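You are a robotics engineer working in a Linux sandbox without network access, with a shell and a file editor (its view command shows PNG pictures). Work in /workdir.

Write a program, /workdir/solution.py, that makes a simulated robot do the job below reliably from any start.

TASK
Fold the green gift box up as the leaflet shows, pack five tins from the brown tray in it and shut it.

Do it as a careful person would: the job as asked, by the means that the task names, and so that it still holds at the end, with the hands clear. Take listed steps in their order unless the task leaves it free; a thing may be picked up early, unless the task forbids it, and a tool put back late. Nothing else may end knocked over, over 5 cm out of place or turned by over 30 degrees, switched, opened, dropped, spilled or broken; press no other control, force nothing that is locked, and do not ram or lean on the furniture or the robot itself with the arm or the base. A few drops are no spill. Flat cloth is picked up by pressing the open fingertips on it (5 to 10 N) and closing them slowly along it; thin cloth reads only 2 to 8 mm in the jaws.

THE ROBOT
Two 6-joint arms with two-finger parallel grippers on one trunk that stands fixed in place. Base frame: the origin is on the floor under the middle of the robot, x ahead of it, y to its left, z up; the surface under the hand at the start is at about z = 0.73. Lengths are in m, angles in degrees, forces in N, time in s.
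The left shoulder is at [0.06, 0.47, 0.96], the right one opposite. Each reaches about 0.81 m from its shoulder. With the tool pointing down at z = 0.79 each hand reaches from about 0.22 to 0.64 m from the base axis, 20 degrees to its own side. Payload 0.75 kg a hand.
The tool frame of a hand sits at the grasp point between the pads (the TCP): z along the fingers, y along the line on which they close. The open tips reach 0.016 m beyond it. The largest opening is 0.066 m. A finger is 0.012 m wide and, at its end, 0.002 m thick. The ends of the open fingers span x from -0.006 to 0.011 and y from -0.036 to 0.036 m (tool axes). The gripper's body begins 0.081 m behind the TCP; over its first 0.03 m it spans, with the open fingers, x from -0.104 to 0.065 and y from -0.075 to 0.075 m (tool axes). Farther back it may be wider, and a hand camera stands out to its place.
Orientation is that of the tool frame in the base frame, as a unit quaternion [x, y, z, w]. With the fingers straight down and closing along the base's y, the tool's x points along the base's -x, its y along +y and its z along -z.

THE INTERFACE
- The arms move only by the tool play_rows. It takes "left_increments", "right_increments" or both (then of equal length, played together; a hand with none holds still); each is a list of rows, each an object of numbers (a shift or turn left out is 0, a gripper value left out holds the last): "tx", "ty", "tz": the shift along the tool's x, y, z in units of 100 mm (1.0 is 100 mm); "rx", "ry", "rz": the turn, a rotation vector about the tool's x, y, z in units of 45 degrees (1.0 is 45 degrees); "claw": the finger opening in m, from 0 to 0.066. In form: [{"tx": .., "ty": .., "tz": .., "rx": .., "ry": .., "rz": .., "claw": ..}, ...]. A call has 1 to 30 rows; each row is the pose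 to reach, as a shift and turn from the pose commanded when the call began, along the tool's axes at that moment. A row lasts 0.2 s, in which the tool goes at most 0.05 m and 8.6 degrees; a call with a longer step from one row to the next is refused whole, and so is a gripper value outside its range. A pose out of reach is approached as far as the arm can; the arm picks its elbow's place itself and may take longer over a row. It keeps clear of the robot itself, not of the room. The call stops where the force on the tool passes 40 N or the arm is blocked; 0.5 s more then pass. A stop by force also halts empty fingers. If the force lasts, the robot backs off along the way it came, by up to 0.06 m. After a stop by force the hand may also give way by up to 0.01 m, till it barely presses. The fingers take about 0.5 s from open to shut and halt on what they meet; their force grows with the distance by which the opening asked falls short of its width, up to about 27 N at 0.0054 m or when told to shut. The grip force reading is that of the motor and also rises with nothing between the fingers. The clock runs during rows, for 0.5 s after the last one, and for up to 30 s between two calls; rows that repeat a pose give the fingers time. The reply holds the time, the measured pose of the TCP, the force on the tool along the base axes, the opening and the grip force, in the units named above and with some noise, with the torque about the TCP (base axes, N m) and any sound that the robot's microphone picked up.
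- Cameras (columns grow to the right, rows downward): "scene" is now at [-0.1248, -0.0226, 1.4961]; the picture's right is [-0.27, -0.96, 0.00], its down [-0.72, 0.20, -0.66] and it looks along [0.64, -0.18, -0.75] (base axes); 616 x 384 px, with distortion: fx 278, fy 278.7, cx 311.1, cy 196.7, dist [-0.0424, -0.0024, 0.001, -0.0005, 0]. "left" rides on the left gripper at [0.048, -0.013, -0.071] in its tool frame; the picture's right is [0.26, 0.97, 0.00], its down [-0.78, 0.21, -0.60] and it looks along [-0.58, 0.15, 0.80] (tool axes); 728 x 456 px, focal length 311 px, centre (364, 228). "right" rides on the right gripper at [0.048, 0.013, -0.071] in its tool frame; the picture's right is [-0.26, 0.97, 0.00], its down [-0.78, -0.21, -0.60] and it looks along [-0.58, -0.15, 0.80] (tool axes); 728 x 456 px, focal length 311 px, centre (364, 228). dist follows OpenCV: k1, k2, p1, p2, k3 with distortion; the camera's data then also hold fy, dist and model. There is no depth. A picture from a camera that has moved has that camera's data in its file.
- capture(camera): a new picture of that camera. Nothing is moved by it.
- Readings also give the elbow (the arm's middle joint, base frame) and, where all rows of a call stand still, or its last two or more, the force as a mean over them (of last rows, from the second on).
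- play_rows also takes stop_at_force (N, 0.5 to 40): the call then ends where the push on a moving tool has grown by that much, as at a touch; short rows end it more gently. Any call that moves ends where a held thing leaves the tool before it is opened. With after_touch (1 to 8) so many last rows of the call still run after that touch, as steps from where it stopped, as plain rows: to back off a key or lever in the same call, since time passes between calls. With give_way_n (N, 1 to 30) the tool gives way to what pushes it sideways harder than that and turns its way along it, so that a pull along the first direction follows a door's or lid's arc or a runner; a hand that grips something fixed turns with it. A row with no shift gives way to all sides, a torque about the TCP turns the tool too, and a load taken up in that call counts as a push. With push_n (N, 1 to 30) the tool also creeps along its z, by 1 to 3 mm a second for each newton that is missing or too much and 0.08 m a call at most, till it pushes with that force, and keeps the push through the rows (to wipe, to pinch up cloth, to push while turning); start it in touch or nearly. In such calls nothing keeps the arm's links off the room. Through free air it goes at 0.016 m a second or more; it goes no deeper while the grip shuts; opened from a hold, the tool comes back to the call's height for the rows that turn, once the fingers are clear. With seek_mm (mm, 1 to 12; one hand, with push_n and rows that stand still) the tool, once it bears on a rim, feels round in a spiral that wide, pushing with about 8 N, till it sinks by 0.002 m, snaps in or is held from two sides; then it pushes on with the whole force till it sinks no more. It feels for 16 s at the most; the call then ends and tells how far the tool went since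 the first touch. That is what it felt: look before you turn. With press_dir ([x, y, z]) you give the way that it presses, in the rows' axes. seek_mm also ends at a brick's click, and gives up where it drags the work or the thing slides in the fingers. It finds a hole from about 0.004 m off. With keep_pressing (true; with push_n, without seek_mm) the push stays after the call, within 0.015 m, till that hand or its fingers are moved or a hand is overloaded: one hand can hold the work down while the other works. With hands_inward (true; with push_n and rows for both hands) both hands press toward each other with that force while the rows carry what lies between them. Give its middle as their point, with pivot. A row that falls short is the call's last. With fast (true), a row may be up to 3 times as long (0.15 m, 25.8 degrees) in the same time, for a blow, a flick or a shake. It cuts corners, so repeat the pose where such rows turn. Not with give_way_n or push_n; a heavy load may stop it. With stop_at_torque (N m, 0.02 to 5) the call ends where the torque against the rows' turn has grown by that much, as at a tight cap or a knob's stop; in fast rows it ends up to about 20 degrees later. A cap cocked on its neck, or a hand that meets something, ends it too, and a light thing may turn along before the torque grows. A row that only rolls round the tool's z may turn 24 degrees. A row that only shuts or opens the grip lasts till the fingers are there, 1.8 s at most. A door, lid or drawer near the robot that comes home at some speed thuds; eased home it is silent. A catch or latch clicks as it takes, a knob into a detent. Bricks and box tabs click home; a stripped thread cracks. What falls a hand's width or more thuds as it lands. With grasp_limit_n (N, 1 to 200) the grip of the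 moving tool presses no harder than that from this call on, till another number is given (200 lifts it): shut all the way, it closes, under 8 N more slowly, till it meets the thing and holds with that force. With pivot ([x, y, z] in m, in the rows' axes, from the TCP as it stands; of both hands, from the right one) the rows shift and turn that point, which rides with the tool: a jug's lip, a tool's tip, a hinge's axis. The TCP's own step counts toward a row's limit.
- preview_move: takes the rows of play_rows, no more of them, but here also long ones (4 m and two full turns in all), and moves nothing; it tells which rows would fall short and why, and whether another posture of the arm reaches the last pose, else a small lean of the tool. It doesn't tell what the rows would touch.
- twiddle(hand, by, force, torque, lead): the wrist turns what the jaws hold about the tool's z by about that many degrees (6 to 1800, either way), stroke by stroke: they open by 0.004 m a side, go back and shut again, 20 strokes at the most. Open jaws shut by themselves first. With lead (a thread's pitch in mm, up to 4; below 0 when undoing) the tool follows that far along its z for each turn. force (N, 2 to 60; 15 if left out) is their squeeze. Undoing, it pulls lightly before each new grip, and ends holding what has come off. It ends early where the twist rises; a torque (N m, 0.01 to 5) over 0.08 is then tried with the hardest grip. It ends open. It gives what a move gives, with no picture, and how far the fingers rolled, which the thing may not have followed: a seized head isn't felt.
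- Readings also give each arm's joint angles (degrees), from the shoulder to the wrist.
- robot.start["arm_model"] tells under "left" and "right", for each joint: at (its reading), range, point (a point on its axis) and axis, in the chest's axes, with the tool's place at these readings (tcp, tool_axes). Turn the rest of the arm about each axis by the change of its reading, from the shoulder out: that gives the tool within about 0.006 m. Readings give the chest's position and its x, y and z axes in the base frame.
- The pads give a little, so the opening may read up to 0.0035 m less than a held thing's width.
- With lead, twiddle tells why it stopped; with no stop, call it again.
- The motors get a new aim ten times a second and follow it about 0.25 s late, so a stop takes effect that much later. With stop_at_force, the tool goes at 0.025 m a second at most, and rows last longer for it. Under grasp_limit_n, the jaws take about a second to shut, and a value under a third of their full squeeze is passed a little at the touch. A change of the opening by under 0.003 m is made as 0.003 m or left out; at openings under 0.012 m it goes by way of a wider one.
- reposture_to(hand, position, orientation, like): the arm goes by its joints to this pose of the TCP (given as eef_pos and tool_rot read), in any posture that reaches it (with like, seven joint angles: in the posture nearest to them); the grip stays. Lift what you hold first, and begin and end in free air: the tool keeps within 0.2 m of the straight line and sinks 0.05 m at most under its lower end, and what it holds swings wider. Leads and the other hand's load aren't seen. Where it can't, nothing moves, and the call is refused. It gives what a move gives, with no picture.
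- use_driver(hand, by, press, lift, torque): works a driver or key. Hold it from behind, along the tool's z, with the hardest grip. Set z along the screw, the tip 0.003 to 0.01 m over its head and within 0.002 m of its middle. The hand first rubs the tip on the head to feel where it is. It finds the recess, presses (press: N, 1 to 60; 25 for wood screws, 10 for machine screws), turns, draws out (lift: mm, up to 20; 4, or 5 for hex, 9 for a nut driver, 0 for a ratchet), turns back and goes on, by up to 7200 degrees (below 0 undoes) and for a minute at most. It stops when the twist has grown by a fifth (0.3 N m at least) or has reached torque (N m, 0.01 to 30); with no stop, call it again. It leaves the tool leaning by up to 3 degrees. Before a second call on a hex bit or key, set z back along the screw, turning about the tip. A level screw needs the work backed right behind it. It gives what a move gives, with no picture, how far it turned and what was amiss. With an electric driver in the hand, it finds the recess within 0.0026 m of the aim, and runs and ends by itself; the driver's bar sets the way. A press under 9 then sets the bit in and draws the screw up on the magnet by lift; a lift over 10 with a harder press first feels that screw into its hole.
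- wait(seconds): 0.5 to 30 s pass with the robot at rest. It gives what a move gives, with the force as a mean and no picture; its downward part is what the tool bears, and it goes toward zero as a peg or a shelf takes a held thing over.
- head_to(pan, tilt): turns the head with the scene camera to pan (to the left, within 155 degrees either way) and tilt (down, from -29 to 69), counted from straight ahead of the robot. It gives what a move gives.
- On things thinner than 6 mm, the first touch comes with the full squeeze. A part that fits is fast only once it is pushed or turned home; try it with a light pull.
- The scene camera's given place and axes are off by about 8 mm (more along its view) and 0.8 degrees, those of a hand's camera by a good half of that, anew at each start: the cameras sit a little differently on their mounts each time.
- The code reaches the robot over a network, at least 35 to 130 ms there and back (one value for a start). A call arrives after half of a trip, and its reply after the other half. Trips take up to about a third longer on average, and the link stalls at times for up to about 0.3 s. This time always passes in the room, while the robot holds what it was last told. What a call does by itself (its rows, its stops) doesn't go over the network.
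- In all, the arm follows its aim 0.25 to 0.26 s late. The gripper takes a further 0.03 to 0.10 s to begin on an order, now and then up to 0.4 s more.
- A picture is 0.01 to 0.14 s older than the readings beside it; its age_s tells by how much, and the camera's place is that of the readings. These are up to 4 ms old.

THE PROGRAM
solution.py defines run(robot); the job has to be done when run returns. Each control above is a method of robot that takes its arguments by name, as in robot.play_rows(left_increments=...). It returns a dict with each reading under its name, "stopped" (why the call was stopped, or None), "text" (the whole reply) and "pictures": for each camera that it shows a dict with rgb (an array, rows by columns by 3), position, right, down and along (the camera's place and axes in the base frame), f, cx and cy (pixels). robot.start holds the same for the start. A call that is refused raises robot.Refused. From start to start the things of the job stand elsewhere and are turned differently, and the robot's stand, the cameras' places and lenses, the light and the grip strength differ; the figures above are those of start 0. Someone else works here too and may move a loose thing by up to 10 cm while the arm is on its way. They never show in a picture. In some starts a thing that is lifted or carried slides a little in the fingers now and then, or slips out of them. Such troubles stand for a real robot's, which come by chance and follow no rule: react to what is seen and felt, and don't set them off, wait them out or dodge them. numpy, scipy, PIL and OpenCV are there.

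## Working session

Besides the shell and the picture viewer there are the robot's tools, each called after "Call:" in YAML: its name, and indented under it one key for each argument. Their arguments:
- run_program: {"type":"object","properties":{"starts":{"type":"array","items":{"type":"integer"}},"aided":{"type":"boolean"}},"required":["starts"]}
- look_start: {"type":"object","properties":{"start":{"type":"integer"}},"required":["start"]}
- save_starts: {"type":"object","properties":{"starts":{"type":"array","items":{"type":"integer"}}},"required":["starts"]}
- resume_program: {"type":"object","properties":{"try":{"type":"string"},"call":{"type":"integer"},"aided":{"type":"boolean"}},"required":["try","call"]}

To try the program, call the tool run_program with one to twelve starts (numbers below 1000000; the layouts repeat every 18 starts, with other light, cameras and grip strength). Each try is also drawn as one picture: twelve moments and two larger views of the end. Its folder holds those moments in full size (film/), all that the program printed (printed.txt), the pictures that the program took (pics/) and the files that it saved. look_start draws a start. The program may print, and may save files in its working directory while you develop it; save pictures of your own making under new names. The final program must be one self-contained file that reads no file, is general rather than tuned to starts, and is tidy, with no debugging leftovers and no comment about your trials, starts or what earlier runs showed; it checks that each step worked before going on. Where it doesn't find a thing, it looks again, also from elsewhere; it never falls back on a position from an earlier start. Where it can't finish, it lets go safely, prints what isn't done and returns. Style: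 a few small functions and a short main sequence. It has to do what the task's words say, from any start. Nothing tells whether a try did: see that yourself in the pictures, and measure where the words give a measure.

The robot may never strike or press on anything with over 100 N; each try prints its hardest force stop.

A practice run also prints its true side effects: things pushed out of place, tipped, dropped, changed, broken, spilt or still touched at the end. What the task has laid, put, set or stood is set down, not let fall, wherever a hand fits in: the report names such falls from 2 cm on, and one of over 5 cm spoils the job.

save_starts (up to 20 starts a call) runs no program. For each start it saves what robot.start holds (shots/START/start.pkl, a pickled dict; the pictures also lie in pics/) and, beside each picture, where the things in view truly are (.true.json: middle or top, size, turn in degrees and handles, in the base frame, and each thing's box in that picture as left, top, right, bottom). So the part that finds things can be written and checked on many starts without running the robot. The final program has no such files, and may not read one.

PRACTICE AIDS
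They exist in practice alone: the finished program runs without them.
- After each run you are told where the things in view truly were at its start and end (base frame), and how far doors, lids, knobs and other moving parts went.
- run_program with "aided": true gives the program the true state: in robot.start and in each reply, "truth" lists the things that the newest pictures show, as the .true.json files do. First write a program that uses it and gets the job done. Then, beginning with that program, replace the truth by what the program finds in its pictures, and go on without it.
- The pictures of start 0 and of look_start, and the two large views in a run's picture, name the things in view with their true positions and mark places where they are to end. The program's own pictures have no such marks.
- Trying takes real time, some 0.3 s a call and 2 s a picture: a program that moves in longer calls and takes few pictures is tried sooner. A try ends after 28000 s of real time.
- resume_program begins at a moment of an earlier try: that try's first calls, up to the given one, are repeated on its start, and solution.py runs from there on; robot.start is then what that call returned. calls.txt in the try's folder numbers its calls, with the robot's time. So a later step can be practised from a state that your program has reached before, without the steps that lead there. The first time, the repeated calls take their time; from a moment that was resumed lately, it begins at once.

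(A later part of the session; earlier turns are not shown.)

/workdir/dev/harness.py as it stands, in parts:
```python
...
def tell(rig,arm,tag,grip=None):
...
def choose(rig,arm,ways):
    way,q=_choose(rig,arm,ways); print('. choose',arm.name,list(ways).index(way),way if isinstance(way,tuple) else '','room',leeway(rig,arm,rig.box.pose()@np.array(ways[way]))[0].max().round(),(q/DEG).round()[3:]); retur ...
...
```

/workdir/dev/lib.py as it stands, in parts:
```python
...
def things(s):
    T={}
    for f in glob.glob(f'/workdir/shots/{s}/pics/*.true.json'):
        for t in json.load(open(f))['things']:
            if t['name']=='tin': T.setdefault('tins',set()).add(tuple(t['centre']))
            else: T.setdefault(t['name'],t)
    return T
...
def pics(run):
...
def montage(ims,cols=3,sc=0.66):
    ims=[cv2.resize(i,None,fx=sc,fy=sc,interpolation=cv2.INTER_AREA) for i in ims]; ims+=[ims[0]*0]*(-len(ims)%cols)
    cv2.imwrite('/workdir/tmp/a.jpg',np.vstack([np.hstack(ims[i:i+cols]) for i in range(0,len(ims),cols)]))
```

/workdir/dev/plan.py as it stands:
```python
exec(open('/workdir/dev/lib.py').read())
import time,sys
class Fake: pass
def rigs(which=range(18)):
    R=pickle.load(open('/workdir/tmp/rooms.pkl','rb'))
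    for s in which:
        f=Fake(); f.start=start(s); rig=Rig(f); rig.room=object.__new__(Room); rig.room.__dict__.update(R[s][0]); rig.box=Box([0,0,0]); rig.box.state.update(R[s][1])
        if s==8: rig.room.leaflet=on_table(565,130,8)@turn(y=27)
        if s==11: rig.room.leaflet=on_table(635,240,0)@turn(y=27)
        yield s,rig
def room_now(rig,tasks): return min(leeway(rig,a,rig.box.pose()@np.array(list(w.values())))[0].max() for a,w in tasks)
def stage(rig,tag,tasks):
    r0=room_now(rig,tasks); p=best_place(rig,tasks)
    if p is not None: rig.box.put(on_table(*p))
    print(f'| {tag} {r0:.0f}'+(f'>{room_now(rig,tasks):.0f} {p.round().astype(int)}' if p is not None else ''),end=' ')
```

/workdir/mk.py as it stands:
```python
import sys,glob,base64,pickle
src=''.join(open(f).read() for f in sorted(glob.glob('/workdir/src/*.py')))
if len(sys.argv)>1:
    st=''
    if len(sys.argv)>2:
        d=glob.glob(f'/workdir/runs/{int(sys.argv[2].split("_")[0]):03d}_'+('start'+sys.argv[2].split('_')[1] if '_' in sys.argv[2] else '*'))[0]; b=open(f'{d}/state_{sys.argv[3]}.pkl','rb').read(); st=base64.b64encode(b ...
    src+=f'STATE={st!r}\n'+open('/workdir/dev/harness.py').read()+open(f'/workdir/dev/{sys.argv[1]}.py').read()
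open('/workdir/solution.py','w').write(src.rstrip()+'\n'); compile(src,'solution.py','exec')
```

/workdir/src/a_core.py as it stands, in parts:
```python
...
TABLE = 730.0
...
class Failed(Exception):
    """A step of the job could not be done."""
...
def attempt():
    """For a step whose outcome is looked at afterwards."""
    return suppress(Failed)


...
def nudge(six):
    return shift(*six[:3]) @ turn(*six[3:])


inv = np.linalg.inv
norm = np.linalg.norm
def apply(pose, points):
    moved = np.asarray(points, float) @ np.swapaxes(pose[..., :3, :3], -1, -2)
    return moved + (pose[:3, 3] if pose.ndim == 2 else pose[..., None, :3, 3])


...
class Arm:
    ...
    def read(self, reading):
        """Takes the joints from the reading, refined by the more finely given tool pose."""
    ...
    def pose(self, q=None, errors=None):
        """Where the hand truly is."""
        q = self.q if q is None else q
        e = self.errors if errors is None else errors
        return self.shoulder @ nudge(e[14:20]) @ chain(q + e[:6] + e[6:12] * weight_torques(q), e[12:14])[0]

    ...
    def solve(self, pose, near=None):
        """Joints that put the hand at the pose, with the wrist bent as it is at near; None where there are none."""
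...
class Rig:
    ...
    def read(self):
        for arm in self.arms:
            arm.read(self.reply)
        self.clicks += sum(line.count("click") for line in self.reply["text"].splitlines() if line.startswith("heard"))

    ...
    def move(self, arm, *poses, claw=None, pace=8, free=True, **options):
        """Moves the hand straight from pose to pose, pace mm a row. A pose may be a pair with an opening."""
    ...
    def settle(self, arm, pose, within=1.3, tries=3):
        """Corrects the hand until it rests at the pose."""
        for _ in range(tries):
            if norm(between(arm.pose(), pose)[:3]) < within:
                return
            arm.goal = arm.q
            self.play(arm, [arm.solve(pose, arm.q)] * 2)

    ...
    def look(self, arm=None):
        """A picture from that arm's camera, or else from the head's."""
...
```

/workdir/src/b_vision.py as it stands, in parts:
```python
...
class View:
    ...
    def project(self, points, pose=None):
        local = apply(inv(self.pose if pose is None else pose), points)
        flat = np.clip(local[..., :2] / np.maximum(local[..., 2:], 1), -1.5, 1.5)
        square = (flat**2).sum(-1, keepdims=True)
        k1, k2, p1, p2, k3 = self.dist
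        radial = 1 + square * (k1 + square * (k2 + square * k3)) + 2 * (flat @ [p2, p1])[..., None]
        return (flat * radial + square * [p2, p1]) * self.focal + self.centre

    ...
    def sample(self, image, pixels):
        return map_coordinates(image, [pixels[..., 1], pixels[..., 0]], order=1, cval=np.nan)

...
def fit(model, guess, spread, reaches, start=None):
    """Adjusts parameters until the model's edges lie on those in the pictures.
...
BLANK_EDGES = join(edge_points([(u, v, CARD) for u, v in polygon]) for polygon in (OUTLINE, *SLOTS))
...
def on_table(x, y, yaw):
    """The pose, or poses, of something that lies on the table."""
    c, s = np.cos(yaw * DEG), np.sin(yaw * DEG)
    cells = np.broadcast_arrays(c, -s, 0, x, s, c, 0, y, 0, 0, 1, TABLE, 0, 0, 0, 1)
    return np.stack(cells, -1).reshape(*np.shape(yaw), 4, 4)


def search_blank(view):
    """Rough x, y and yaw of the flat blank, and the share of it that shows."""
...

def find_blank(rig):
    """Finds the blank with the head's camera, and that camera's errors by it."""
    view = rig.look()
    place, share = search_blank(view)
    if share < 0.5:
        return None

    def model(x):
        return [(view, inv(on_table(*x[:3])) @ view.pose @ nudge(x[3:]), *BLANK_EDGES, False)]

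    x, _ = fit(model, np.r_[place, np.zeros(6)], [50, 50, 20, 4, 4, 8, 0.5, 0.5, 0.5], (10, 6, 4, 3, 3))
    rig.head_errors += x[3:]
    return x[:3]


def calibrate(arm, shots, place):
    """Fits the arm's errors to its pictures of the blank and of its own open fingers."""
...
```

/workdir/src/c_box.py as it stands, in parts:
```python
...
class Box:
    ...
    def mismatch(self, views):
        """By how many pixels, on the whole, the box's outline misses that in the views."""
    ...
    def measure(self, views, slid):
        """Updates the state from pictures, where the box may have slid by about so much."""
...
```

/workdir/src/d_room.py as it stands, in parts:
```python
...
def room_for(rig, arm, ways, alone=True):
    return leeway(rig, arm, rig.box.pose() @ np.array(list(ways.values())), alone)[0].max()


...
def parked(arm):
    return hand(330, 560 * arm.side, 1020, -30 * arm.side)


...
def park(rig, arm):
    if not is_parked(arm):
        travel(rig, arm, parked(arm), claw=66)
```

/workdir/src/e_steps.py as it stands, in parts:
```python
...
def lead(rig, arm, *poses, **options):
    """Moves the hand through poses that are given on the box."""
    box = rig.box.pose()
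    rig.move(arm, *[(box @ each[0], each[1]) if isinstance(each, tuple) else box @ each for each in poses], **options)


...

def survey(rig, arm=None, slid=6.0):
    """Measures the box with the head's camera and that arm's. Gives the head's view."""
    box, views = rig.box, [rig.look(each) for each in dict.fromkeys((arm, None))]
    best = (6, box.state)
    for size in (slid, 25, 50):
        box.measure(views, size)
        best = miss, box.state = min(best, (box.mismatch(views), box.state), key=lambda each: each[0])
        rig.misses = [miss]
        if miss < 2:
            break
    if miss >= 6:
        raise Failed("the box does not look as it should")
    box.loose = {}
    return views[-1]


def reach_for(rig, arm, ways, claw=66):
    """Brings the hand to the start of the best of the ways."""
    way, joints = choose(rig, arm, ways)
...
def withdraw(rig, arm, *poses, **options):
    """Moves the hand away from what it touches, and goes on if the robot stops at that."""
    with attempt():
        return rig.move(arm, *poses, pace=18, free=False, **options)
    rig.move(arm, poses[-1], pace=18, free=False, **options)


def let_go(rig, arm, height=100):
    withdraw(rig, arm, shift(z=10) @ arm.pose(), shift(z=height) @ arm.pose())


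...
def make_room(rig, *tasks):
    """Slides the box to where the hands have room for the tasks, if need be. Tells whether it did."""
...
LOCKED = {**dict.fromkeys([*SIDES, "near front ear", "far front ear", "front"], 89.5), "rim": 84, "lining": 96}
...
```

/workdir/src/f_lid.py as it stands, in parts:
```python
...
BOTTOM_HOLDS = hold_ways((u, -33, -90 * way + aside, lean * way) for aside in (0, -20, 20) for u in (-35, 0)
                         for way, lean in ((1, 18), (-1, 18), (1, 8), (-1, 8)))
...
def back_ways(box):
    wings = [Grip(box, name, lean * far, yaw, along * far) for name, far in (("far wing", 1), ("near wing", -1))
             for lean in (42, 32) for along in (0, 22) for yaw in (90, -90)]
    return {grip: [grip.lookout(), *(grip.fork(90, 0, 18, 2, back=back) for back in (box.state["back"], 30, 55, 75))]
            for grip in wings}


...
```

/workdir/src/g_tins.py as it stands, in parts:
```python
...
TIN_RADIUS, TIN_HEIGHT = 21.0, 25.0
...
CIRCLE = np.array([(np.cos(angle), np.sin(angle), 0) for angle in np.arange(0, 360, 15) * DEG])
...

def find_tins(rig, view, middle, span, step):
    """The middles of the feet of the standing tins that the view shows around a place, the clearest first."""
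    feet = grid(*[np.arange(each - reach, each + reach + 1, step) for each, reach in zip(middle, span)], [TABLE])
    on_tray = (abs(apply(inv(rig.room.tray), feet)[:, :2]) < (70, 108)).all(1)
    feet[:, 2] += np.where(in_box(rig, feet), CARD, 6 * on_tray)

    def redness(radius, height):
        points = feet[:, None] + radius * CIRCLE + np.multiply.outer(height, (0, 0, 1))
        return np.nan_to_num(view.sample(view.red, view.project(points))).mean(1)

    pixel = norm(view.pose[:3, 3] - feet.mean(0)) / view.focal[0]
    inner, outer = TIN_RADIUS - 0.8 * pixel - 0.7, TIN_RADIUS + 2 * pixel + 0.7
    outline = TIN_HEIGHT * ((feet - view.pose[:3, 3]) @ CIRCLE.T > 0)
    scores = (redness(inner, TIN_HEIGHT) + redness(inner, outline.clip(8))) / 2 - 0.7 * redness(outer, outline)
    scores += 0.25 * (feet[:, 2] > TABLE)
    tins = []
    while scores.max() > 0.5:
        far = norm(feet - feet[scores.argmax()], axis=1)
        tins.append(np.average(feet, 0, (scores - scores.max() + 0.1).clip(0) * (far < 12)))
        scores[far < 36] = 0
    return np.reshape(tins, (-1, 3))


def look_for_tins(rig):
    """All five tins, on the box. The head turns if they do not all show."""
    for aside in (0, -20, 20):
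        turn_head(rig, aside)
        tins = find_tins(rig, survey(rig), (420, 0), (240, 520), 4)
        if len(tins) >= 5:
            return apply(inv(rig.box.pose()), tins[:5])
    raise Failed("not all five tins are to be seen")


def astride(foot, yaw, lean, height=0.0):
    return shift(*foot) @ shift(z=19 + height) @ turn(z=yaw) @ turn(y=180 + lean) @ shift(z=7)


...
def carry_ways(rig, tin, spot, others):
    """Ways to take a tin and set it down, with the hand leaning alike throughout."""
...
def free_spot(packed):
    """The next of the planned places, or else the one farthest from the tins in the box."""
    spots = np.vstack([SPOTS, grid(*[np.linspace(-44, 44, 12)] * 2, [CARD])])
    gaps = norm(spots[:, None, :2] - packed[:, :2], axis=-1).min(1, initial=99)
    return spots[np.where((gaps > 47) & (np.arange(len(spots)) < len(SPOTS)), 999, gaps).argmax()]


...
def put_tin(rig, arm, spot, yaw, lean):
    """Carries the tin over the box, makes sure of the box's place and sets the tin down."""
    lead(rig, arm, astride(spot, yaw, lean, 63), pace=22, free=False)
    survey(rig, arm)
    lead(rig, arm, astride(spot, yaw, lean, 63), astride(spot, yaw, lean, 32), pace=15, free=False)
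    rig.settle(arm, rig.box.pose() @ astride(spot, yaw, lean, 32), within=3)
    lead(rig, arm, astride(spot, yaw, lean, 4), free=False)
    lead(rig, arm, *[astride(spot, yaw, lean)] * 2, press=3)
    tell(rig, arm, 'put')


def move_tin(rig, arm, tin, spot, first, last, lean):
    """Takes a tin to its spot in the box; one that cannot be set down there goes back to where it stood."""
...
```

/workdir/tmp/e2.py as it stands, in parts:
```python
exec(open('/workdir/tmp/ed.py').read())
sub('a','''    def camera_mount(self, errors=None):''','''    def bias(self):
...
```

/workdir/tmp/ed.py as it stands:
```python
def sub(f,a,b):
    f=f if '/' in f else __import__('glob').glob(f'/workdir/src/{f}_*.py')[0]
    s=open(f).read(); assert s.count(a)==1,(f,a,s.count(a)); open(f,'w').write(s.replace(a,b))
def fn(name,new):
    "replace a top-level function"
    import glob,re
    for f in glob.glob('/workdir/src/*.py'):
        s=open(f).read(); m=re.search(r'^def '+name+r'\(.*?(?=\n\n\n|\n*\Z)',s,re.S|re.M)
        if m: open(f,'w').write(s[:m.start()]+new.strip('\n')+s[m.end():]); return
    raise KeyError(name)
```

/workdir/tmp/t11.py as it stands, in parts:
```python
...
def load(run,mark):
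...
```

View /workdir/tmp/a.jpg

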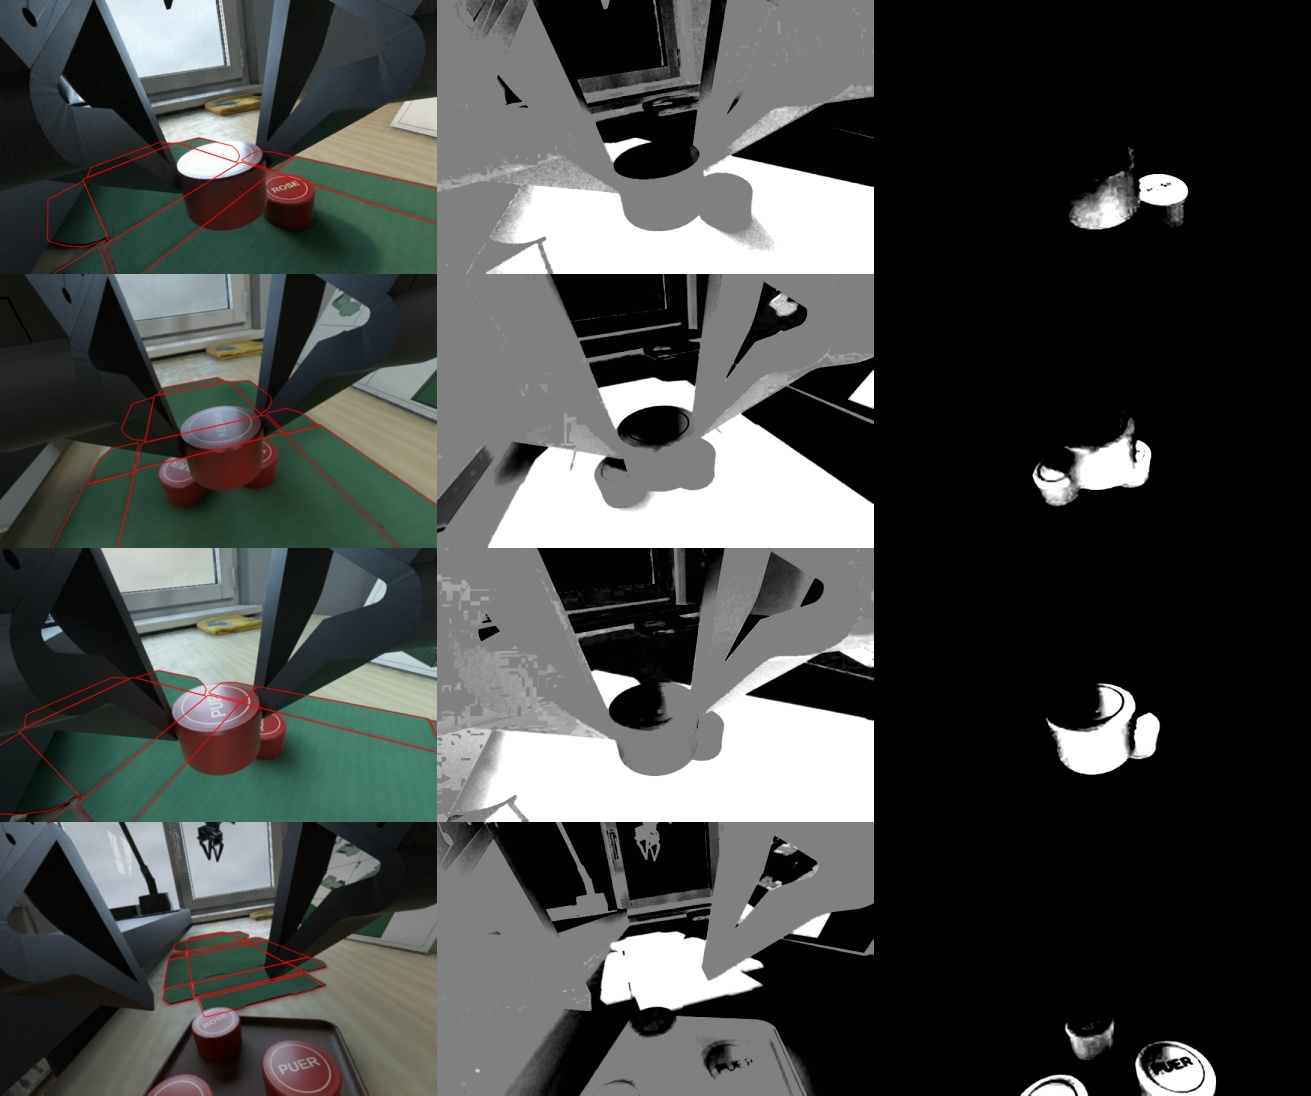

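```bash
cd /workdir && python3 - <<'E'
exec(open('tmp/ed.py').read())
fn('survey','''
def survey(rig, arm=None, slid=6.0):
    """Measures the box with the head's camera and that arm's. Gives the head's view."""
    box, views = rig.box, [rig.look(each) for each in dict.fromkeys((arm, None))]
    before, best = box.state, (np.inf, None)
    for size in (slid, 25, 50):
        box.measure(views, size)
        best = miss, box.state = min(best, (box.mismatch(views), box.state), key=lambda each: each[0])
        rig.misses = [miss]
        if miss < 2:
            break
    else:
        if box.mismatch(views[-1:]) > 5:
            box.state = before
            raise Failed("the box does not look as it should")
    box.loose = {}
    return views[-1]
''')
fn('find_blank','''
def find_blank(rig):
    """Finds the blank with the head's camera; the first time, that camera's errors too."""
    view = rig.look()
    place, share = search_blank(view)
    if share < 0.5:
        return None

    def model(x):
        return [(view, inv(on_table(*x[:3])) @ view.pose @ nudge(x[3:]), *BLANK_EDGES, False)]

    spread = np.full(6, 0.001) if rig.head_errors.any() else (5, 5, 10, 0.6, 0.6, 0.6)
    x, _ = fit(model, np.r_[place, np.zeros(6)], (50, 50, 20, *spread), (10, 6, 4, 3, 3, 3))
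    rig.head_errors += x[3:]
    return x[:3]
''')
sub('g','''    survey(rig, arm)
    lead(rig, arm, astride(spot, yaw, lean, 63), astride''','''    survey(rig)
    lead(rig, arm, astride(spot, yaw, lean, 63), astride''')
E
cat > tmp/t17.py <<'E'
exec(open('/workdir/dev/plan.py').read())
for s,rig in rigs(map(int,sys.argv[1:])):
    t=time.time(); print(s,end=' '); B=rig.box; L,R=rig.arms
    L.q=L.solve(parked(L)); R.q=R.solve(parked(R))
    B.state.update(LOCKED); B.state.update({'far wing':90,'near wing':90,'flap':80,'near back ear':80,'far back ear':80})
    stage(rig,'back',[(R,BOTTOM_HOLDS),(L,back_ways(B))]); B.state['back']=30
    T=np.array(sorted(things(s)['tins']))*1000; T[:,2]=736
    for k in range(len(T)):
        tins=apply(inv(B.pose()),T); packed=abs(tins[:,:2]).max(1)<62
        index, spot = (norm(tins, axis=1) + 1e4 * packed).argmin(), free_spot(tins[packed])
        ways = carry_ways(rig, tins[index], spot, np.delete(tins, index, 0))
        r=room_for(rig,R,ways); print('|',round(r),round(room_for(rig,L,ways)),choose(rig,R,ways)[0] if r>-6 else '',end=' ')
        T[index]=apply(B.pose(),spot)
    print(round(time.time()-t))
E
(python3 tmp/t17.py 0 1 2 3 4 5 6 7 8 > tmp/o1 & python3 tmp/t17.py 9 10 11 12 13 14 15 16 17 > tmp/o2; wait); cat tmp/o1 tmp/o2
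```

```text
0 | back -46>13 [315  60   0] | 5 0 (90, 60, -36) | 8 -7 (90, 90, -36) | 11 -8 (90, 75, -27) | 13 -10 (90, 90, -27) | 15 -18 (90, 75, -15) 2
1 | back -131>12 [315  78   2] | 3 4 (90, 75, -44) | 5 -7 (90, 90, -36) | 8 -6 (90, 75, -27) | 11 -22 (90, 75, -27) | 15 -29 (60, 90, -27) 2
2 | back -73>14 [323  50 -15] | 6 6 (120, 90, -36) | 7 -5 (120, 105, -36) | 12 -5 (150, 75, -27) | 13 -3 (120, 75, -15) | 15 -18 (120, 75, -15) 2
3 | back 7 | -2 -82 (90, 60, -44) | 1 -140 (90, 90, -44) | 3 -97 (90, 75, -27) | 5 -129 (60, 75, -27) | 10 -145 (90, 90, -27) 1
4 | back -125>12 [315  78   7] | 2 3 (90, 75, -44) | 5 -5 (90, 90, -36) | 8 -16 (90, 75, -27) | 10 -8 (90, 75, -27) | 14 -45 (90, 75, -15) 2
5 | back -168>4 [315 125  25] | -4 13 (90, 45, -44) | -4 8 (90, 30, -27) | -3 -4 (60, 75, -27) | -5 5 (90, 75, -27) | 4 -1 (60, 90, -27) 2
6 | back 0>17 [335  23 -15] | 7 -16 (120, 75, -27) | 10 -10 (120, 90, -27) | 13 -62 (120, 75, -15) | 15 -66 (120, 75, -15) | 18 -23 (150, 75, -15) 2
7 | back -115>7 [315 107   5] | -1 9 (90, 60, -44) | 1 3 (90, 90, -44) | 4 3 (90, 75, -27) | 6 -1 (90, 75, -27) | 10 -7 (30, 90, -27) 2
8 | back -3>17 [319  23 -18] | 8 -16 (120, 75, -27) | 10 -78 (120, 90, -27) | 14 -71 (120, 75, -15) | 17 -114 (120, 75, -15) | 17 -110 (150, 105, -15) 2
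9 | back -77>5 [315 125  15] | -5 12 (90, 45, -44) | -3 7 (90, 90, -44) | -1 1 (60, 75, -27) | 0 -5 (90, 75, -27) | 6 -1 (90, 90, -27) 2
10 | back -12>17 [335  23 -15] | 7 -12 (120, 75, -27) | 10 -53 (90, 90, -27) | 13 -57 (90, 75, -15) | 15 -90 (60, 75, -15) | 18 -95 (90, 75, -15) 2
11 | back -133>11 [323  78  12] | 1 -2 (90, 45, -36) | 4 -13 (60, 90, -44) | 7 -16 (60, 75, -27) | 6 -35 (30, 75, -27) | 13 -46 (30, 75, -15) 2
12 | back -60>6 [349  96  -3] | -2 4 (120, 60, -44) | 1 5 (120, 90, -44) | 2 -10 (90, 75, -27) | 7 -3 (90, 75, -27) | 11 -26 (90, 90, -27) 2
13 | back -12>17 [319  23 -18] | 8 -107 (90, 75, -27) | 10 -152 (90, 90, -27) | 14 -181 (90, 75, -15) | 12 -177 (30, 75, -15) | 17 -206 (60, 105, -15) 2
14 | back 4 | -4 -8 (90, 45, -44) | -2 -53 (90, 15, -36) | -3 -46 (60, 75, -27) | -4 -89 (60, 75, -27) | 4 -86 (60, 90, -27) 1
15 | back -14>17 [319  23 -18] | 8 -9 (120, 75, -27) | 10 -16 (120, 90, -27) | 14 -65 (60, 75, -15) | 17 -44 (120, 75, -15) | 17 -107 (90, 105, -15) 2
16 | back -1>15 [323  50  -8] | 6 -7 (120, 60, -36) | 7 -16 (90, 90, -36) | 12 -42 (90, 75, -27) | 14 -24 (120, 75, -15) | 17 -55 (90, 75, -15) 2
17 | back -152>15 [323  41 -10] | 7 0 (120, 90, -36) | 8 -8 (90, 90, -27) | 13 -22 (90, 90, -27) | 13 -11 (120, 75, -15) | 16 -28 (90, 75, -15) 2
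```

```bash
cd /workdir && python3 - <<'E'
exec(open('tmp/ed.py').read())
sub('g','''def find_tins(rig, view, middle, span, step):
    """The middles of the feet of the standing tins that the view shows around a place, the clearest first."""
''','''def tin_colour(view):
    """Red; from close by also dark red in the shade, and the pale violet in which a lid mirrors the light."""
    r, g, b = view.rgb.transpose(2, 0, 1)
    shaded, mirroring = (r - 3 * g - 8) / 8, np.minimum((r - 85) / 20, np.minimum(b - g + 5, r - g + 9) / 5)
    return view.red if view.pose[2, 3] > TABLE + 400 else np.max([view.red, shaded, mirroring], 0).clip(0, 1)


def find_tins(rig, view, middle, span, step):
    """The middles of the feet of the standing tins that the view shows around a place, the clearest first."""
    colour = tin_colour(view)
''')
sub('g','view.sample(view.red, view.project(points))','view.sample(colour, view.project(points))')
E
cat > tmp/t18.py <<'E'
exec(open('/workdir/tmp/t11.py').read().split("if __name__")[0])
ims=[]
for s in (11,2,3,4,5,6,8,9,14,16,17):
    run=f'059_start{s}'; P=pics(run); rig=load(run,'ready'); E=[]
    for n,p in P.items():
        if p['state'] and (p['name'].endswith('left_') or p['name'].endswith('right_')):
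            v=p['load'](); h=p['arms'][0 if 'left' in p['name'] else 1][0]; guess=apply(h,(0,0,68)); rig.box.state=p['state']
            seen=find_tins(rig,v,guess[:2],(22,22),1)
            T=np.array([t['centre'] for t in p['truth'] if t['name']=='tin'])*1000
            if len(seen): e=seen[0]-T[norm(T[:,:2]-seen[0][:2],axis=1).argmin()]; E.append(e[:2].round().astype(int).tolist())
            else: E.append(n)
            if len(E) in (1,4) and s in (6,8,14,16,17,3):
                im=np.ascontiguousarray(v.rgb.astype(np.uint8)[...,::-1]); im[...,0]=np.maximum(im[...,0],tin_colour(v)*255)
                for f in seen[:1]: cv2.polylines(im,[v.project(f+21*CIRCLE+[0,0,25]).astype(np.int32)],True,(0,255,0))
                ims.append(im[::-1,::-1][200:,150:580])
    print(s,E)
montage(ims,4,0.8)
E
python3 tmp/t18.py
```

```text
11 [[-4, 8], [-4, 7]]
2 [[7, 7]]
3 [[-17, -15], [-17, -15], [-18, -17], [-18, -16], [-18, -16], [-17, -16], [-18, -16], [-19, -16], [-18, -16], [-18, -16], [-18, -16], [-17, -12], [-18, -14], [-18, -15], [-17, -14], [-18, -14]]
4 [[-12, 2], [-18, 1], [-12, 2]]
5 [[2, -13], [1, -14]]
6 [[-4, -19], [-4, -18], [-4, -18], [-5, -18], [-5, -18], [-5, -18], [-5, -19], [-5, -18], [-5, -18], [-4, -18], [-5, -18], [-5, -19], [-5, -18], [-4, -18], [-4, -18], [-5, -18], [-5, -19]]
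8 [[-4, 6], [-4, 6], [-5, 6], [-4, 6], [-4, 6], [-4, 5], [-4, -3], [-5, 5], [-4, 5], [-4, 5], [-5, 4], [-4, 4], [-5, 4], [-5, 5], [-4, 5], [-5, 5], [-5, 4], [-4, 5], [-5, 4]]
9 [[-11, -6], [-11, -6]]
14 [[-1, 9], [-2, 12], [-1, 12], [-1, 13], [-1, 12], [-2, 11], [-2, 12], [-2, 13], [-2, 11], [-2, 12], [-2, 13], [-2, 11], [-2, 12], [-3, 13], [-2, 12], [-2, 13], [-2, 12]]
16 [[-4, -4], [-5, -5], [-4, -5], [-4, -5], [-4, -5], [-4, -6], [-3, -5], [-4, -4], [-4, -5], [-4, -5], [-4, -6], [-4, -5], [-4, -5], [-4, -5], [-3, -6], [-4, -6], [-3, -5]]
17 [[-1, -1], [1, -7], [-2, -4], [-2, -6], [-1, -5], [-2, -4], [-2, -5], [-1, -5], [-2, -6], [-2, -5], [-2, -4], [0, 6], [1, 8], [0, 7], [1, 7]]
```

View /workdir/tmp/a.jpg

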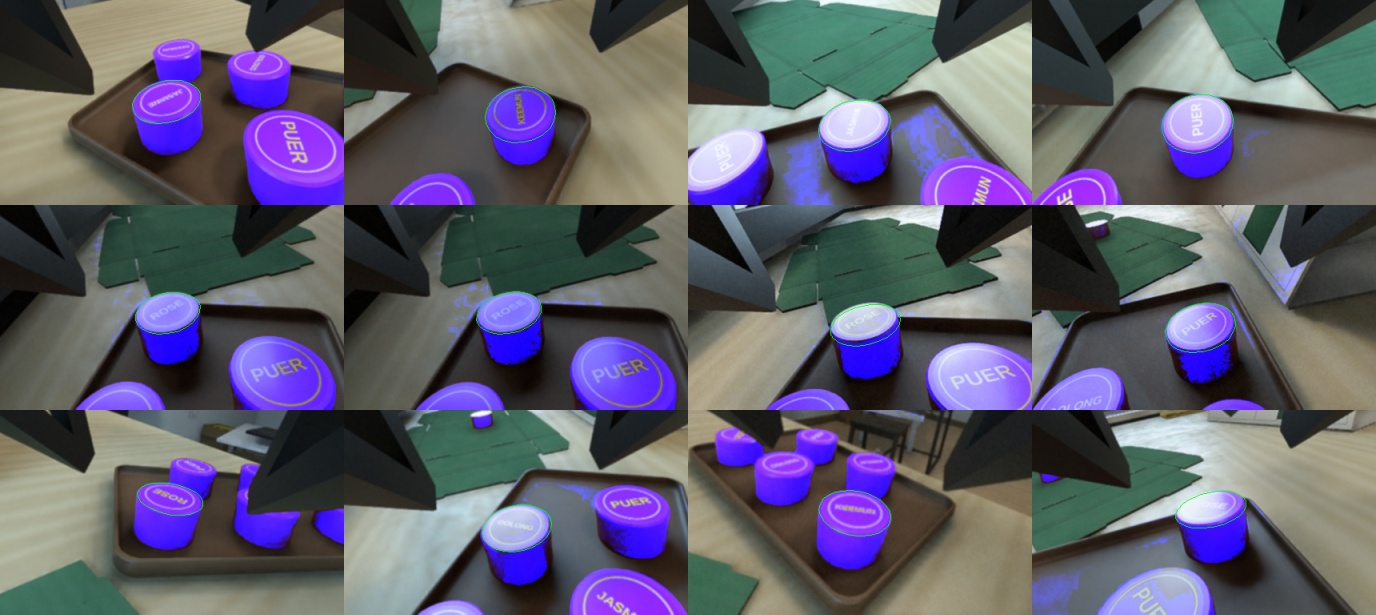

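```bash
cd /workdir && python3 - <<'E'
exec(open('tmp/ed.py').read())
fn('take_tin','''
def sight_tin(rig, arm, tin):
    """Makes sure with the hand's camera that the tin is still there, and refines its place."""
    seen = apply(inv(rig.box.pose()), find_tins(rig, rig.look(arm), apply(rig.box.pose(), tin)[:2], (24, 24), 1.5))
    print('.   tin', tin, seen[:1] - tin)
    if not len(seen) or norm(seen[0] - tin) > 17:
        raise Failed("the tin is no longer there")
    return (seen[0] + tin) / 2


def take_tin(rig, arm, tin, yaw, lean):
    """Grips the tin, unless a finger comes to stand on something."""
    tin = sight_tin(rig, arm, tin)
    above, around = (rig.box.pose() @ astride(tin, yaw, lean, height) for height in (24, 0))
    rig.move(arm, above, claw=62, pace=18)
    rig.settle(arm, above, within=3)
    sight_tin(rig, arm, tin)
    rig.move(arm, around, free=False)
    rig.settle(arm, around, within=2.5)
    if arm.pose()[2, 3] > around[2, 3] + 9:
        raise Failed("the fingers do not get down beside the tin")
    rig.move(arm, around, claw=0, free=False)
    tell(rig, arm, 'tin')
    if abs(arm.width - 2 * TIN_RADIUS + 1.5) > 2.5:
        raise Failed("the tin is not between the fingers")
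''')
fn('pack_tins','''
def pack_tins(rig):
    tried = []
    for _ in range(14):
        for arm in rig.arms:
            park(rig, arm)
        tins = look_for_tins(rig)
        packed = abs(tins[:, :2]).max(1) < 62
        print('. tins', tins[:, :2].round().tolist())
        if packed.all():
            return
        index, spot = (norm(tins, axis=1) + 1e4 * packed).argmin(), free_spot(tins[packed])
        ways = carry_ways(rig, tins[index], spot, np.delete(tins, index, 0))
        ways = {way: ways[way] for way in ways if way[0] not in tried[1:]} or ways
        arm = max(rig.arms, key=lambda arm: min(6, room_for(rig, arm, ways)) - arm.side)
        if room_for(rig, arm, ways) < 2 and make_room(rig, (rig.right, {way[1:]: ways[way][-2:] for way in ways})):
            continue
        way = reach_for(rig, arm, ways)
        tried.append(way[0])
        with attempt():
            move_tin(rig, arm, tins[index], spot, *way)
            tried.clear()
        withdraw(rig, arm, arm.pose(), claw=max(arm.width, 51))
        let_go(rig, arm, TABLE + 110 - arm.pose()[2, 3])
    raise Failed("not all tins are in the box")
''')
E
python3 mk.py all
```

```text
(no output)
```

Call:
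run_program:
  starts: [1,3,5,7,9,12,14,17]
  aided: true

```text
start 1: the program ran to its end; ended at 1932 s after 936 calls; force stops 1, the hardest at 40 N; side effects: none; picture: runs/060_start1/film.png
truly, at the start (base frame, m): green gift box middle [0.382, 0.29, 0.731], turned -17.0 degrees; tin middle [0.446, -0.112, 0.749], turned -122.0 degrees; green gift box inside top [0.383, 0.292, 0.733], turned -17.0 degrees; tin middle [0.383, -0.146, 0.749], turned -147.0 degrees; tin middle [0.508, -0.149, 0.749], turned -72.0 degrees; tin middle [0.385, -0.074, 0.749], turned -172.0 degrees; tin middle [0.444, -0.183, 0.749], turned -97.0 degrees; green gift box wall top middle [0.34, 0.151, 0.731], turned to -0.0 degrees (shut 90.0, open 0.0); green gift box inner wall middle [0.332, 0.125, 0.731], turned to 0.0 degrees (shut 90.0, open 0.0); green gift box front wall middle [0.348, 0.179, 0.731], turned to -0.0 degrees (shut 90.0, open 0.0); green gift box left front ear middle [0.241, 0.21, 0.731], turned to -0.0 degrees (shut 90.0, open 0.0); green gift box right front ear middle [0.455, 0.146, 0.731], turned to -0.0 degrees (shut 90.0, open 0.0); green gift box left side middle [0.275, 0.323, 0.731], turned to 0.0 degrees (shut 90.0, open 0.0); green gift box right side middle [0.489, 0.258, 0.731], turned to 0.0 degrees (shut 90.0, open 0.0); brown tray middle [0.43, -0.138, 0.737], turned -122.0 degrees; green gift box back wall middle [0.416, 0.402, 0.731], turned to -0.0 degrees (shut 90.0, open 0.0)
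truly, at the end (base frame, m): green gift box middle [0.416, 0.129, 0.731], turned -18.0 degrees; tin middle [0.449, 0.125, 0.745], turned 99.0 degrees; green gift box inside top [0.417, 0.13, 0.733], turned -18.0 degrees; tin middle [0.389, 0.147, 0.745], turned -99.0 degrees; tin middle [0.41, 0.11, 0.745], turned -170.0 degrees; tin middle [0.428, 0.071, 0.745], turned -100.0 degrees; tin middle [0.372, 0.092, 0.745], turned -168.0 degrees; green gift box lid flap middle [0.428, 0.166, 0.92], turned to 75.5 degrees (shut 90.0, open 0.0); green gift box wall top middle [0.39, 0.045, 0.782], turned to 74.5 degrees (shut 90.0, open 0.0); green gift box right lid wing middle [0.517, 0.176, 0.84], turned to 91.3 degrees (shut 90.0, open 0.0); green gift box lid middle [0.445, 0.219, 0.844], turned to 71.7 degrees (shut 90.0, open 0.0); green gift box inner wall middle [0.391, 0.048, 0.759], turned to 104.4 degrees (shut 90.0, open 0.0); green gift box front wall middle [0.389, 0.041, 0.757], turned to 89.7 degrees (shut 90.0, open 0.0); green gift box right side middle [0.5, 0.103, 0.757], turned to 88.3 degrees (shut 90.0, open 0.0); green gift box left lid wing middle [0.364, 0.224, 0.84], turned to 98.6 degrees (shut 90.0, open 0.0); green gift box left side middle [0.333, 0.155, 0.757], turned to 88.3 degrees (shut 90.0, open 0.0)
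truly, parts that move: green gift box wall top turns from 90 (shut) to 0 (open) degrees: -0 at the start, -1.8 to 89.1 on the way, 74.5 at the end; green gift box inner wall turns from 90 (shut) to 0 (open) degrees: 0 at the start, 0 to 123.7 on the way, 104.4 at the end; green gift box front wall turns from 90 (shut) to 0 (open) degrees: -0 at the start, -1.6 to 91.5 on the way, 89.7 at the end; green gift box left front ear turns from 90 (shut) to 0 (open) degrees: -0 at the start, -0.1 to 139.3 on the way, 89.6 at the end; green gift box right front ear turns from 90 (shut) to 0 (open) degrees: -0 at the start, -1.6 to 139.4 on the way, 89.9 at the end; green gift box left side turns from 90 (shut) to 0 (open) degrees: 0 at the start, 0 to 134.1 on the way, 88.3 at the end; green gift box right side turns from 90 (shut) to 0 (open) degrees: 0 at the start, 0 to 135.6 on the way, 88.3 at the end; green gift box back wall turns from 90 (shut) to 0 (open) degrees: -0 at the start, -1.8 to 90.4 on the way, 42.1 at the end
                                                                                                                                                                                                                                                                                                                                                                                                                                                                                                                                                                                                                                                                                                                                                                                                                                                                                                                                                                                                                                                                                                                                                                                                                                                                                                                                                                                                                  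                                                                                                                                                                                                                                                                                                                                                                                                                                                                                                                                                                                                                                                                                                                                                                                                                                                                                                                                                                                                                                                                                                                                                                                .

start 3: the program ran to its end; ended at 1424 s after 845 calls; force stops 0; side effects: none; picture: runs/060_start3/film.png
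truly, at the start (base frame, m): green gift box middle [0.41, 0.059, 0.731], turned -3.0 degrees; tin middle [0.452, -0.301, 0.749], turned 127.0 degrees; green gift box inside top [0.41, 0.061, 0.733], turned -3.0 degrees; tin middle [0.509, -0.257, 0.749], turned 77.0 degrees; tin middle [0.395, -0.344, 0.749], turned 177.0 degrees; tin middle [0.443, -0.23, 0.749], turned 102.0 degrees; tin middle [0.386, -0.273, 0.749], turned 152.0 degrees; green gift box left side middle [0.299, 0.066, 0.731], turned to 0.0 degrees (shut 90.0, open 0.0); green gift box left front ear middle [0.292, -0.052, 0.731], turned to -0.0 degrees (shut 90.0, open 0.0); green gift box left back ear middle [0.306, 0.182, 0.731], turned to 0.0 degrees (shut 90.0, open 0.0); green gift box front wall middle [0.403, -0.058, 0.731], turned to -0.0 degrees (shut 90.0, open 0.0); green gift box back wall middle [0.417, 0.175, 0.731], turned to -0.0 degrees (shut 90.0, open 0.0); brown tray middle [0.433, -0.276, 0.737], turned 127.0 degrees; green gift box wall top middle [0.401, -0.086, 0.731], turned to -0.0 degrees (shut 90.0, open 0.0); green gift box right side middle [0.522, 0.052, 0.731], turned to 0.0 degrees (shut 90.0, open 0.0); green gift box inner wall middle [0.4, -0.114, 0.731], turned to 0.0 degrees (shut 90.0, open 0.0)
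truly, at the end (base frame, m): yellow t-shirt middle [0.583, 0.635, 0.741], its own corners (two of the hem, then the upper outer ends) [[0.693, 0.663, 0.743], [0.692, 0.587, 0.738], [0.613, 0.569, 0.739], [0.613, 0.698, 0.741]], the middle of its top edge [0.695, 0.64, 0.739], 28% lying open; brown tray middle [0.433, -0.276, 0.737], turned 127.0 degrees
truly, parts that move: green gift box left side turns from 90 (shut) to 0 (open) degrees: 0 at the start, 0 to 135.7 on the way, 89.6 at the end; green gift box left front ear turns from 90 (shut) to 0 (open) degrees: -0 at the start, -1.8 to 139 on the way, 89.6 at the end; green gift box left back ear turns from 90 (shut) to 0 (open) degrees: 0 at the start, -1.8 to 139.5 on the way, 89.5 at the end; green gift box front wall turns from 90 (shut) to 0 (open) degrees: -0 at the start, -0.6 to 92.2 on the way, 89.4 at the end; green gift box back wall turns from 90 (shut) to 0 (open) degrees: -0 at the start, -1.4 to 90.5 on the way, 88.1 at the end; green gift box wall top turns from 90 (shut) to 0 (open) degrees: -0 at the start, -0.1 to 89.5 on the way, 89.3 at the end; green gift box right side turns from 90 (shut) to 0 (open) degrees: 0 at the start, -0.1 to 134.8 on the way, 89.6 at the end; green gift box inner wall turns from 90 (shut) to 0 (open) degrees: 0 at the start, 0 to 125.5 on the way, 89.9 at the end
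                                                                                                                                                                                                                                                                                                                                                                                                                                                                                                                                                                                                                                                                                                                                                                                                                                                                                                                                                                                                                                                                                                                                                                                                                                                                                                                                                                                                                                                                                                                                                                                                                                                                                                                                                                                                                                                                                                                                                                                                                                                                                                                                                                                                                                                                                                                                                                                                                                                                                                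                                                                                                  .

start 5: the program ran to its end; ended at 1069 s after 650 calls; force stops 0; side effects: tea box lid is still touched; tea box left dust is still touched; picture: runs/060_start5/film.png
truly, at the start (base frame, m): green gift box middle [0.356, 0.345, 0.731], turned 27.0 degrees; tin middle [0.418, 0.015, 0.749], turned 20.0 degrees; green gift box inside top [0.355, 0.346, 0.733], turned 27.0 degrees; tin middle [0.382, -0.047, 0.749], turned -30.0 degrees; tin middle [0.418, -0.109, 0.749], turned -55.0 degrees; tin middle [0.346, -0.11, 0.749], turned -80.0 degrees; tin middle [0.454, -0.047, 0.749], turned -5.0 degrees; brown tray middle [0.409, -0.063, 0.737], turned -30.0 degrees; green gift box front wall middle [0.408, 0.24, 0.731], turned to -0.0 degrees (shut 90.0, open 0.0); green gift box wall top middle [0.421, 0.215, 0.731], turned to -0.0 degrees (shut 90.0, open 0.0); green gift box inner wall middle [0.433, 0.19, 0.731], turned to 0.0 degrees (shut 90.0, open 0.0); green gift box left front ear middle [0.309, 0.19, 0.731], turned to -0.0 degrees (shut 90.0, open 0.0); green gift box left side middle [0.256, 0.295, 0.731], turned to 0.0 degrees (shut 90.0, open 0.0); green gift box right front ear middle [0.508, 0.289, 0.731], turned to -0.0 degrees (shut 90.0, open 0.0); green gift box right side middle [0.456, 0.395, 0.731], turned to 0.0 degrees (shut 90.0, open 0.0); green gift box back wall middle [0.304, 0.449, 0.731], turned to -0.0 degrees (shut 90.0, open 0.0)
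truly, at the end (base frame, m): green gift box middle [0.443, 0.205, 0.732], turned 10.0 degrees; tin middle [0.418, 0.015, 0.749], turned 20.0 degrees; green gift box inside top [0.443, 0.207, 0.733], turned 10.0 degrees; tin middle [0.383, -0.029, 0.749], turned -24.0 degrees; tin middle [0.418, -0.109, 0.749], turned -55.0 degrees; tin middle [0.346, -0.11, 0.749], turned -80.0 degrees; tin middle [0.454, -0.047, 0.749], turned -5.0 degrees; green gift box left lid wing middle [0.303, 0.415, 0.739], turned to 23.8 degrees (shut 90.0, open 0.0); green gift box lid middle [0.402, 0.43, 0.731], turned to 0.2 degrees (shut 90.0, open 0.0); green gift box left back ear middle [0.369, 0.285, 0.757], turned to 82.3 degrees (shut 90.0, open 0.0); green gift box back wall middle [0.422, 0.32, 0.732], turned to -0.2 degrees (shut 90.0, open 0.0); green gift box lid flap middle [0.383, 0.535, 0.732], turned to 0.2 degrees (shut 90.0, open 0.0); green gift box right lid wing middle [0.484, 0.448, 0.751], turned to 85.2 degrees (shut 90.0, open 0.0); green gift box right back ear middle [0.485, 0.306, 0.757], turned to 82.9 degrees (shut 90.0, open 0.0); green gift box left side middle [0.358, 0.19, 0.757], turned to 89.1 degrees (shut 90.0, open 0.0); green gift box right side middle [0.529, 0.221, 0.757], turned to 88.8 degrees (shut 90.0, open 0.0)
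truly, parts that move: green gift box front wall turns from 90 (shut) to 0 (open) degrees: -0 at the start, -0.9 to 90.6 on the way, 89.5 at the end; green gift box wall top turns from 90 (shut) to 0 (open) degrees: -0 at the start, -0.1 to 82 on the way, 81.9 at the end; green gift box inner wall turns from 90 (shut) to 0 (open) degrees: 0 at the start, 0 to 132.6 on the way, 97.2 at the end; green gift box left front ear turns from 90 (shut) to 0 (open) degrees: -0 at the start, -0.1 to 139.7 on the way, 89.6 at the end; green gift box left side turns from 90 (shut) to 0 (open) degrees: 0 at the start, 0 to 134.1 on the way, 89.1 at the end; green gift box right front ear turns from 90 (shut) to 0 (open) degrees: -0 at the start, -1.4 to 140 on the way, 89.6 at the end; green gift box right side turns from 90 (shut) to 0 (open) degrees: 0 at the start, 0 to 135.2 on the way, 88.8 at the end; green gift box back wall turns from 90 (shut) to 0 (open) degrees: -0 at the start, -0.6 to 1.1 on the way, -0.2 at the end
                                                                                                                                                                                                                                                                                                                                                                                                                                                                                                                                                                                                                                                                                                                                                                                                                                                                                                                                                                                                                                                                                                                                                                                                                                                                                                                                                                                                                        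                                                                                                                                                                                                                                                                                                                                                                                                                                                                                                                                                                                                                                                                                                                                                                                                                                                                                                                                                                                                                                                                                                                                                                          .

start 7: the program ran to its end; ended at 173 s after 114 calls; force stops 0; side effects: none; picture: runs/060_start7/film.png
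truly, at the start (base frame, m): green gift box middle [0.421, 0.257, 0.731], turned -15.0 degrees; tin middle [0.37, -0.096, 0.749], turned 147.0 degrees; green gift box inside top [0.422, 0.258, 0.733], turned -15.0 degrees; tin middle [0.513, -0.078, 0.749], turned 47.0 degrees; tin middle [0.441, -0.087, 0.749], turned 97.0 degrees; tin middle [0.398, -0.03, 0.749], turned 122.0 degrees; tin middle [0.469, -0.021, 0.749], turned 72.0 degrees; brown tray middle [0.437, -0.056, 0.737], turned 97.0 degrees; green gift box inner wall middle [0.377, 0.09, 0.731], turned to 0.0 degrees (shut 90.0, open 0.0); green gift box front wall middle [0.392, 0.144, 0.731], turned to -0.0 degrees (shut 90.0, open 0.0); green gift box wall top middle [0.384, 0.117, 0.731], turned to -0.0 degrees (shut 90.0, open 0.0); green gift box left front ear middle [0.284, 0.172, 0.731], turned to -0.0 degrees (shut 90.0, open 0.0); green gift box left side middle [0.314, 0.285, 0.731], turned to 0.0 degrees (shut 90.0, open 0.0); green gift box right front ear middle [0.499, 0.115, 0.731], turned to -0.0 degrees (shut 90.0, open 0.0); green gift box right side middle [0.529, 0.228, 0.731], turned to 0.0 degrees (shut 90.0, open 0.0); green gift box back wall middle [0.451, 0.37, 0.731], turned to -0.0 degrees (shut 90.0, open 0.0)
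truly, at the end (base frame, m): green gift box middle [0.424, 0.255, 0.732], turned -15.0 degrees; tin middle [0.37, -0.096, 0.749], turned 147.0 degrees; green gift box inside top [0.425, 0.257, 0.733], turned -15.0 degrees; tin middle [0.513, -0.078, 0.749], turned 47.0 degrees; tin middle [0.441, -0.087, 0.749], turned 97.0 degrees; tin middle [0.398, -0.03, 0.749], turned 122.0 degrees; tin middle [0.469, -0.021, 0.749], turned 72.0 degrees; green gift box left lid wing middle [0.384, 0.505, 0.732], turned to 0.0 degrees (shut 90.0, open 0.0); green gift box left back ear middle [0.365, 0.39, 0.756], turned to -0.1 degrees (shut 90.0, open 0.0); green gift box lid flap middle [0.508, 0.579, 0.732], turned to 0.0 degrees (shut 90.0, open 0.0); green gift box lid middle [0.482, 0.476, 0.731], turned to 0.1 degrees (shut 90.0, open 0.0); green gift box back wall middle [0.454, 0.368, 0.732], turned to -0.2 degrees (shut 90.0, open 0.0); green gift box right lid wing middle [0.581, 0.454, 0.732], turned to 0.1 degrees (shut 90.0, open 0.0); green gift box left side middle [0.336, 0.278, 0.756], turned to 79.8 degrees (shut 90.0, open 0.0); green gift box right back ear middle [0.561, 0.34, 0.732], turned to 0.0 degrees (shut 90.0, open 0.0)
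truly, parts that move: green gift box inner wall turns from 90 (shut) to 0 (open) degrees: 0 at the start, 0 to 0 on the way, 0 at the end; green gift box front wall turns from 90 (shut) to 0 (open) degrees: -0 at the start, -0 to 0.2 on the way, 0.2 at the end; green gift box wall top turns from 90 (shut) to 0 (open) degrees: -0 at the start, -0 to -0 on the way, -0 at the end; green gift box left front ear turns from 90 (shut) to 0 (open) degrees: -0 at the start, -0.2 to -0 on the way, -0.2 at the end; green gift box left side turns from 90 (shut) to 0 (open) degrees: 0 at the start, 0 to 134.1 on the way, 79.8 at the end; green gift box right front ear turns from 90 (shut) to 0 (open) degrees: -0 at the start, -0 to -0 on the way, -0 at the end; green gift box right side turns from 90 (shut) to 0 (open) degrees: 0 at the start, 0 to 0.5 on the way, 0.5 at the end; green gift box back wall turns from 90 (shut) to 0 (open) degrees: -0 at the start, -0.2 to -0 on the way, -0.2 at the end
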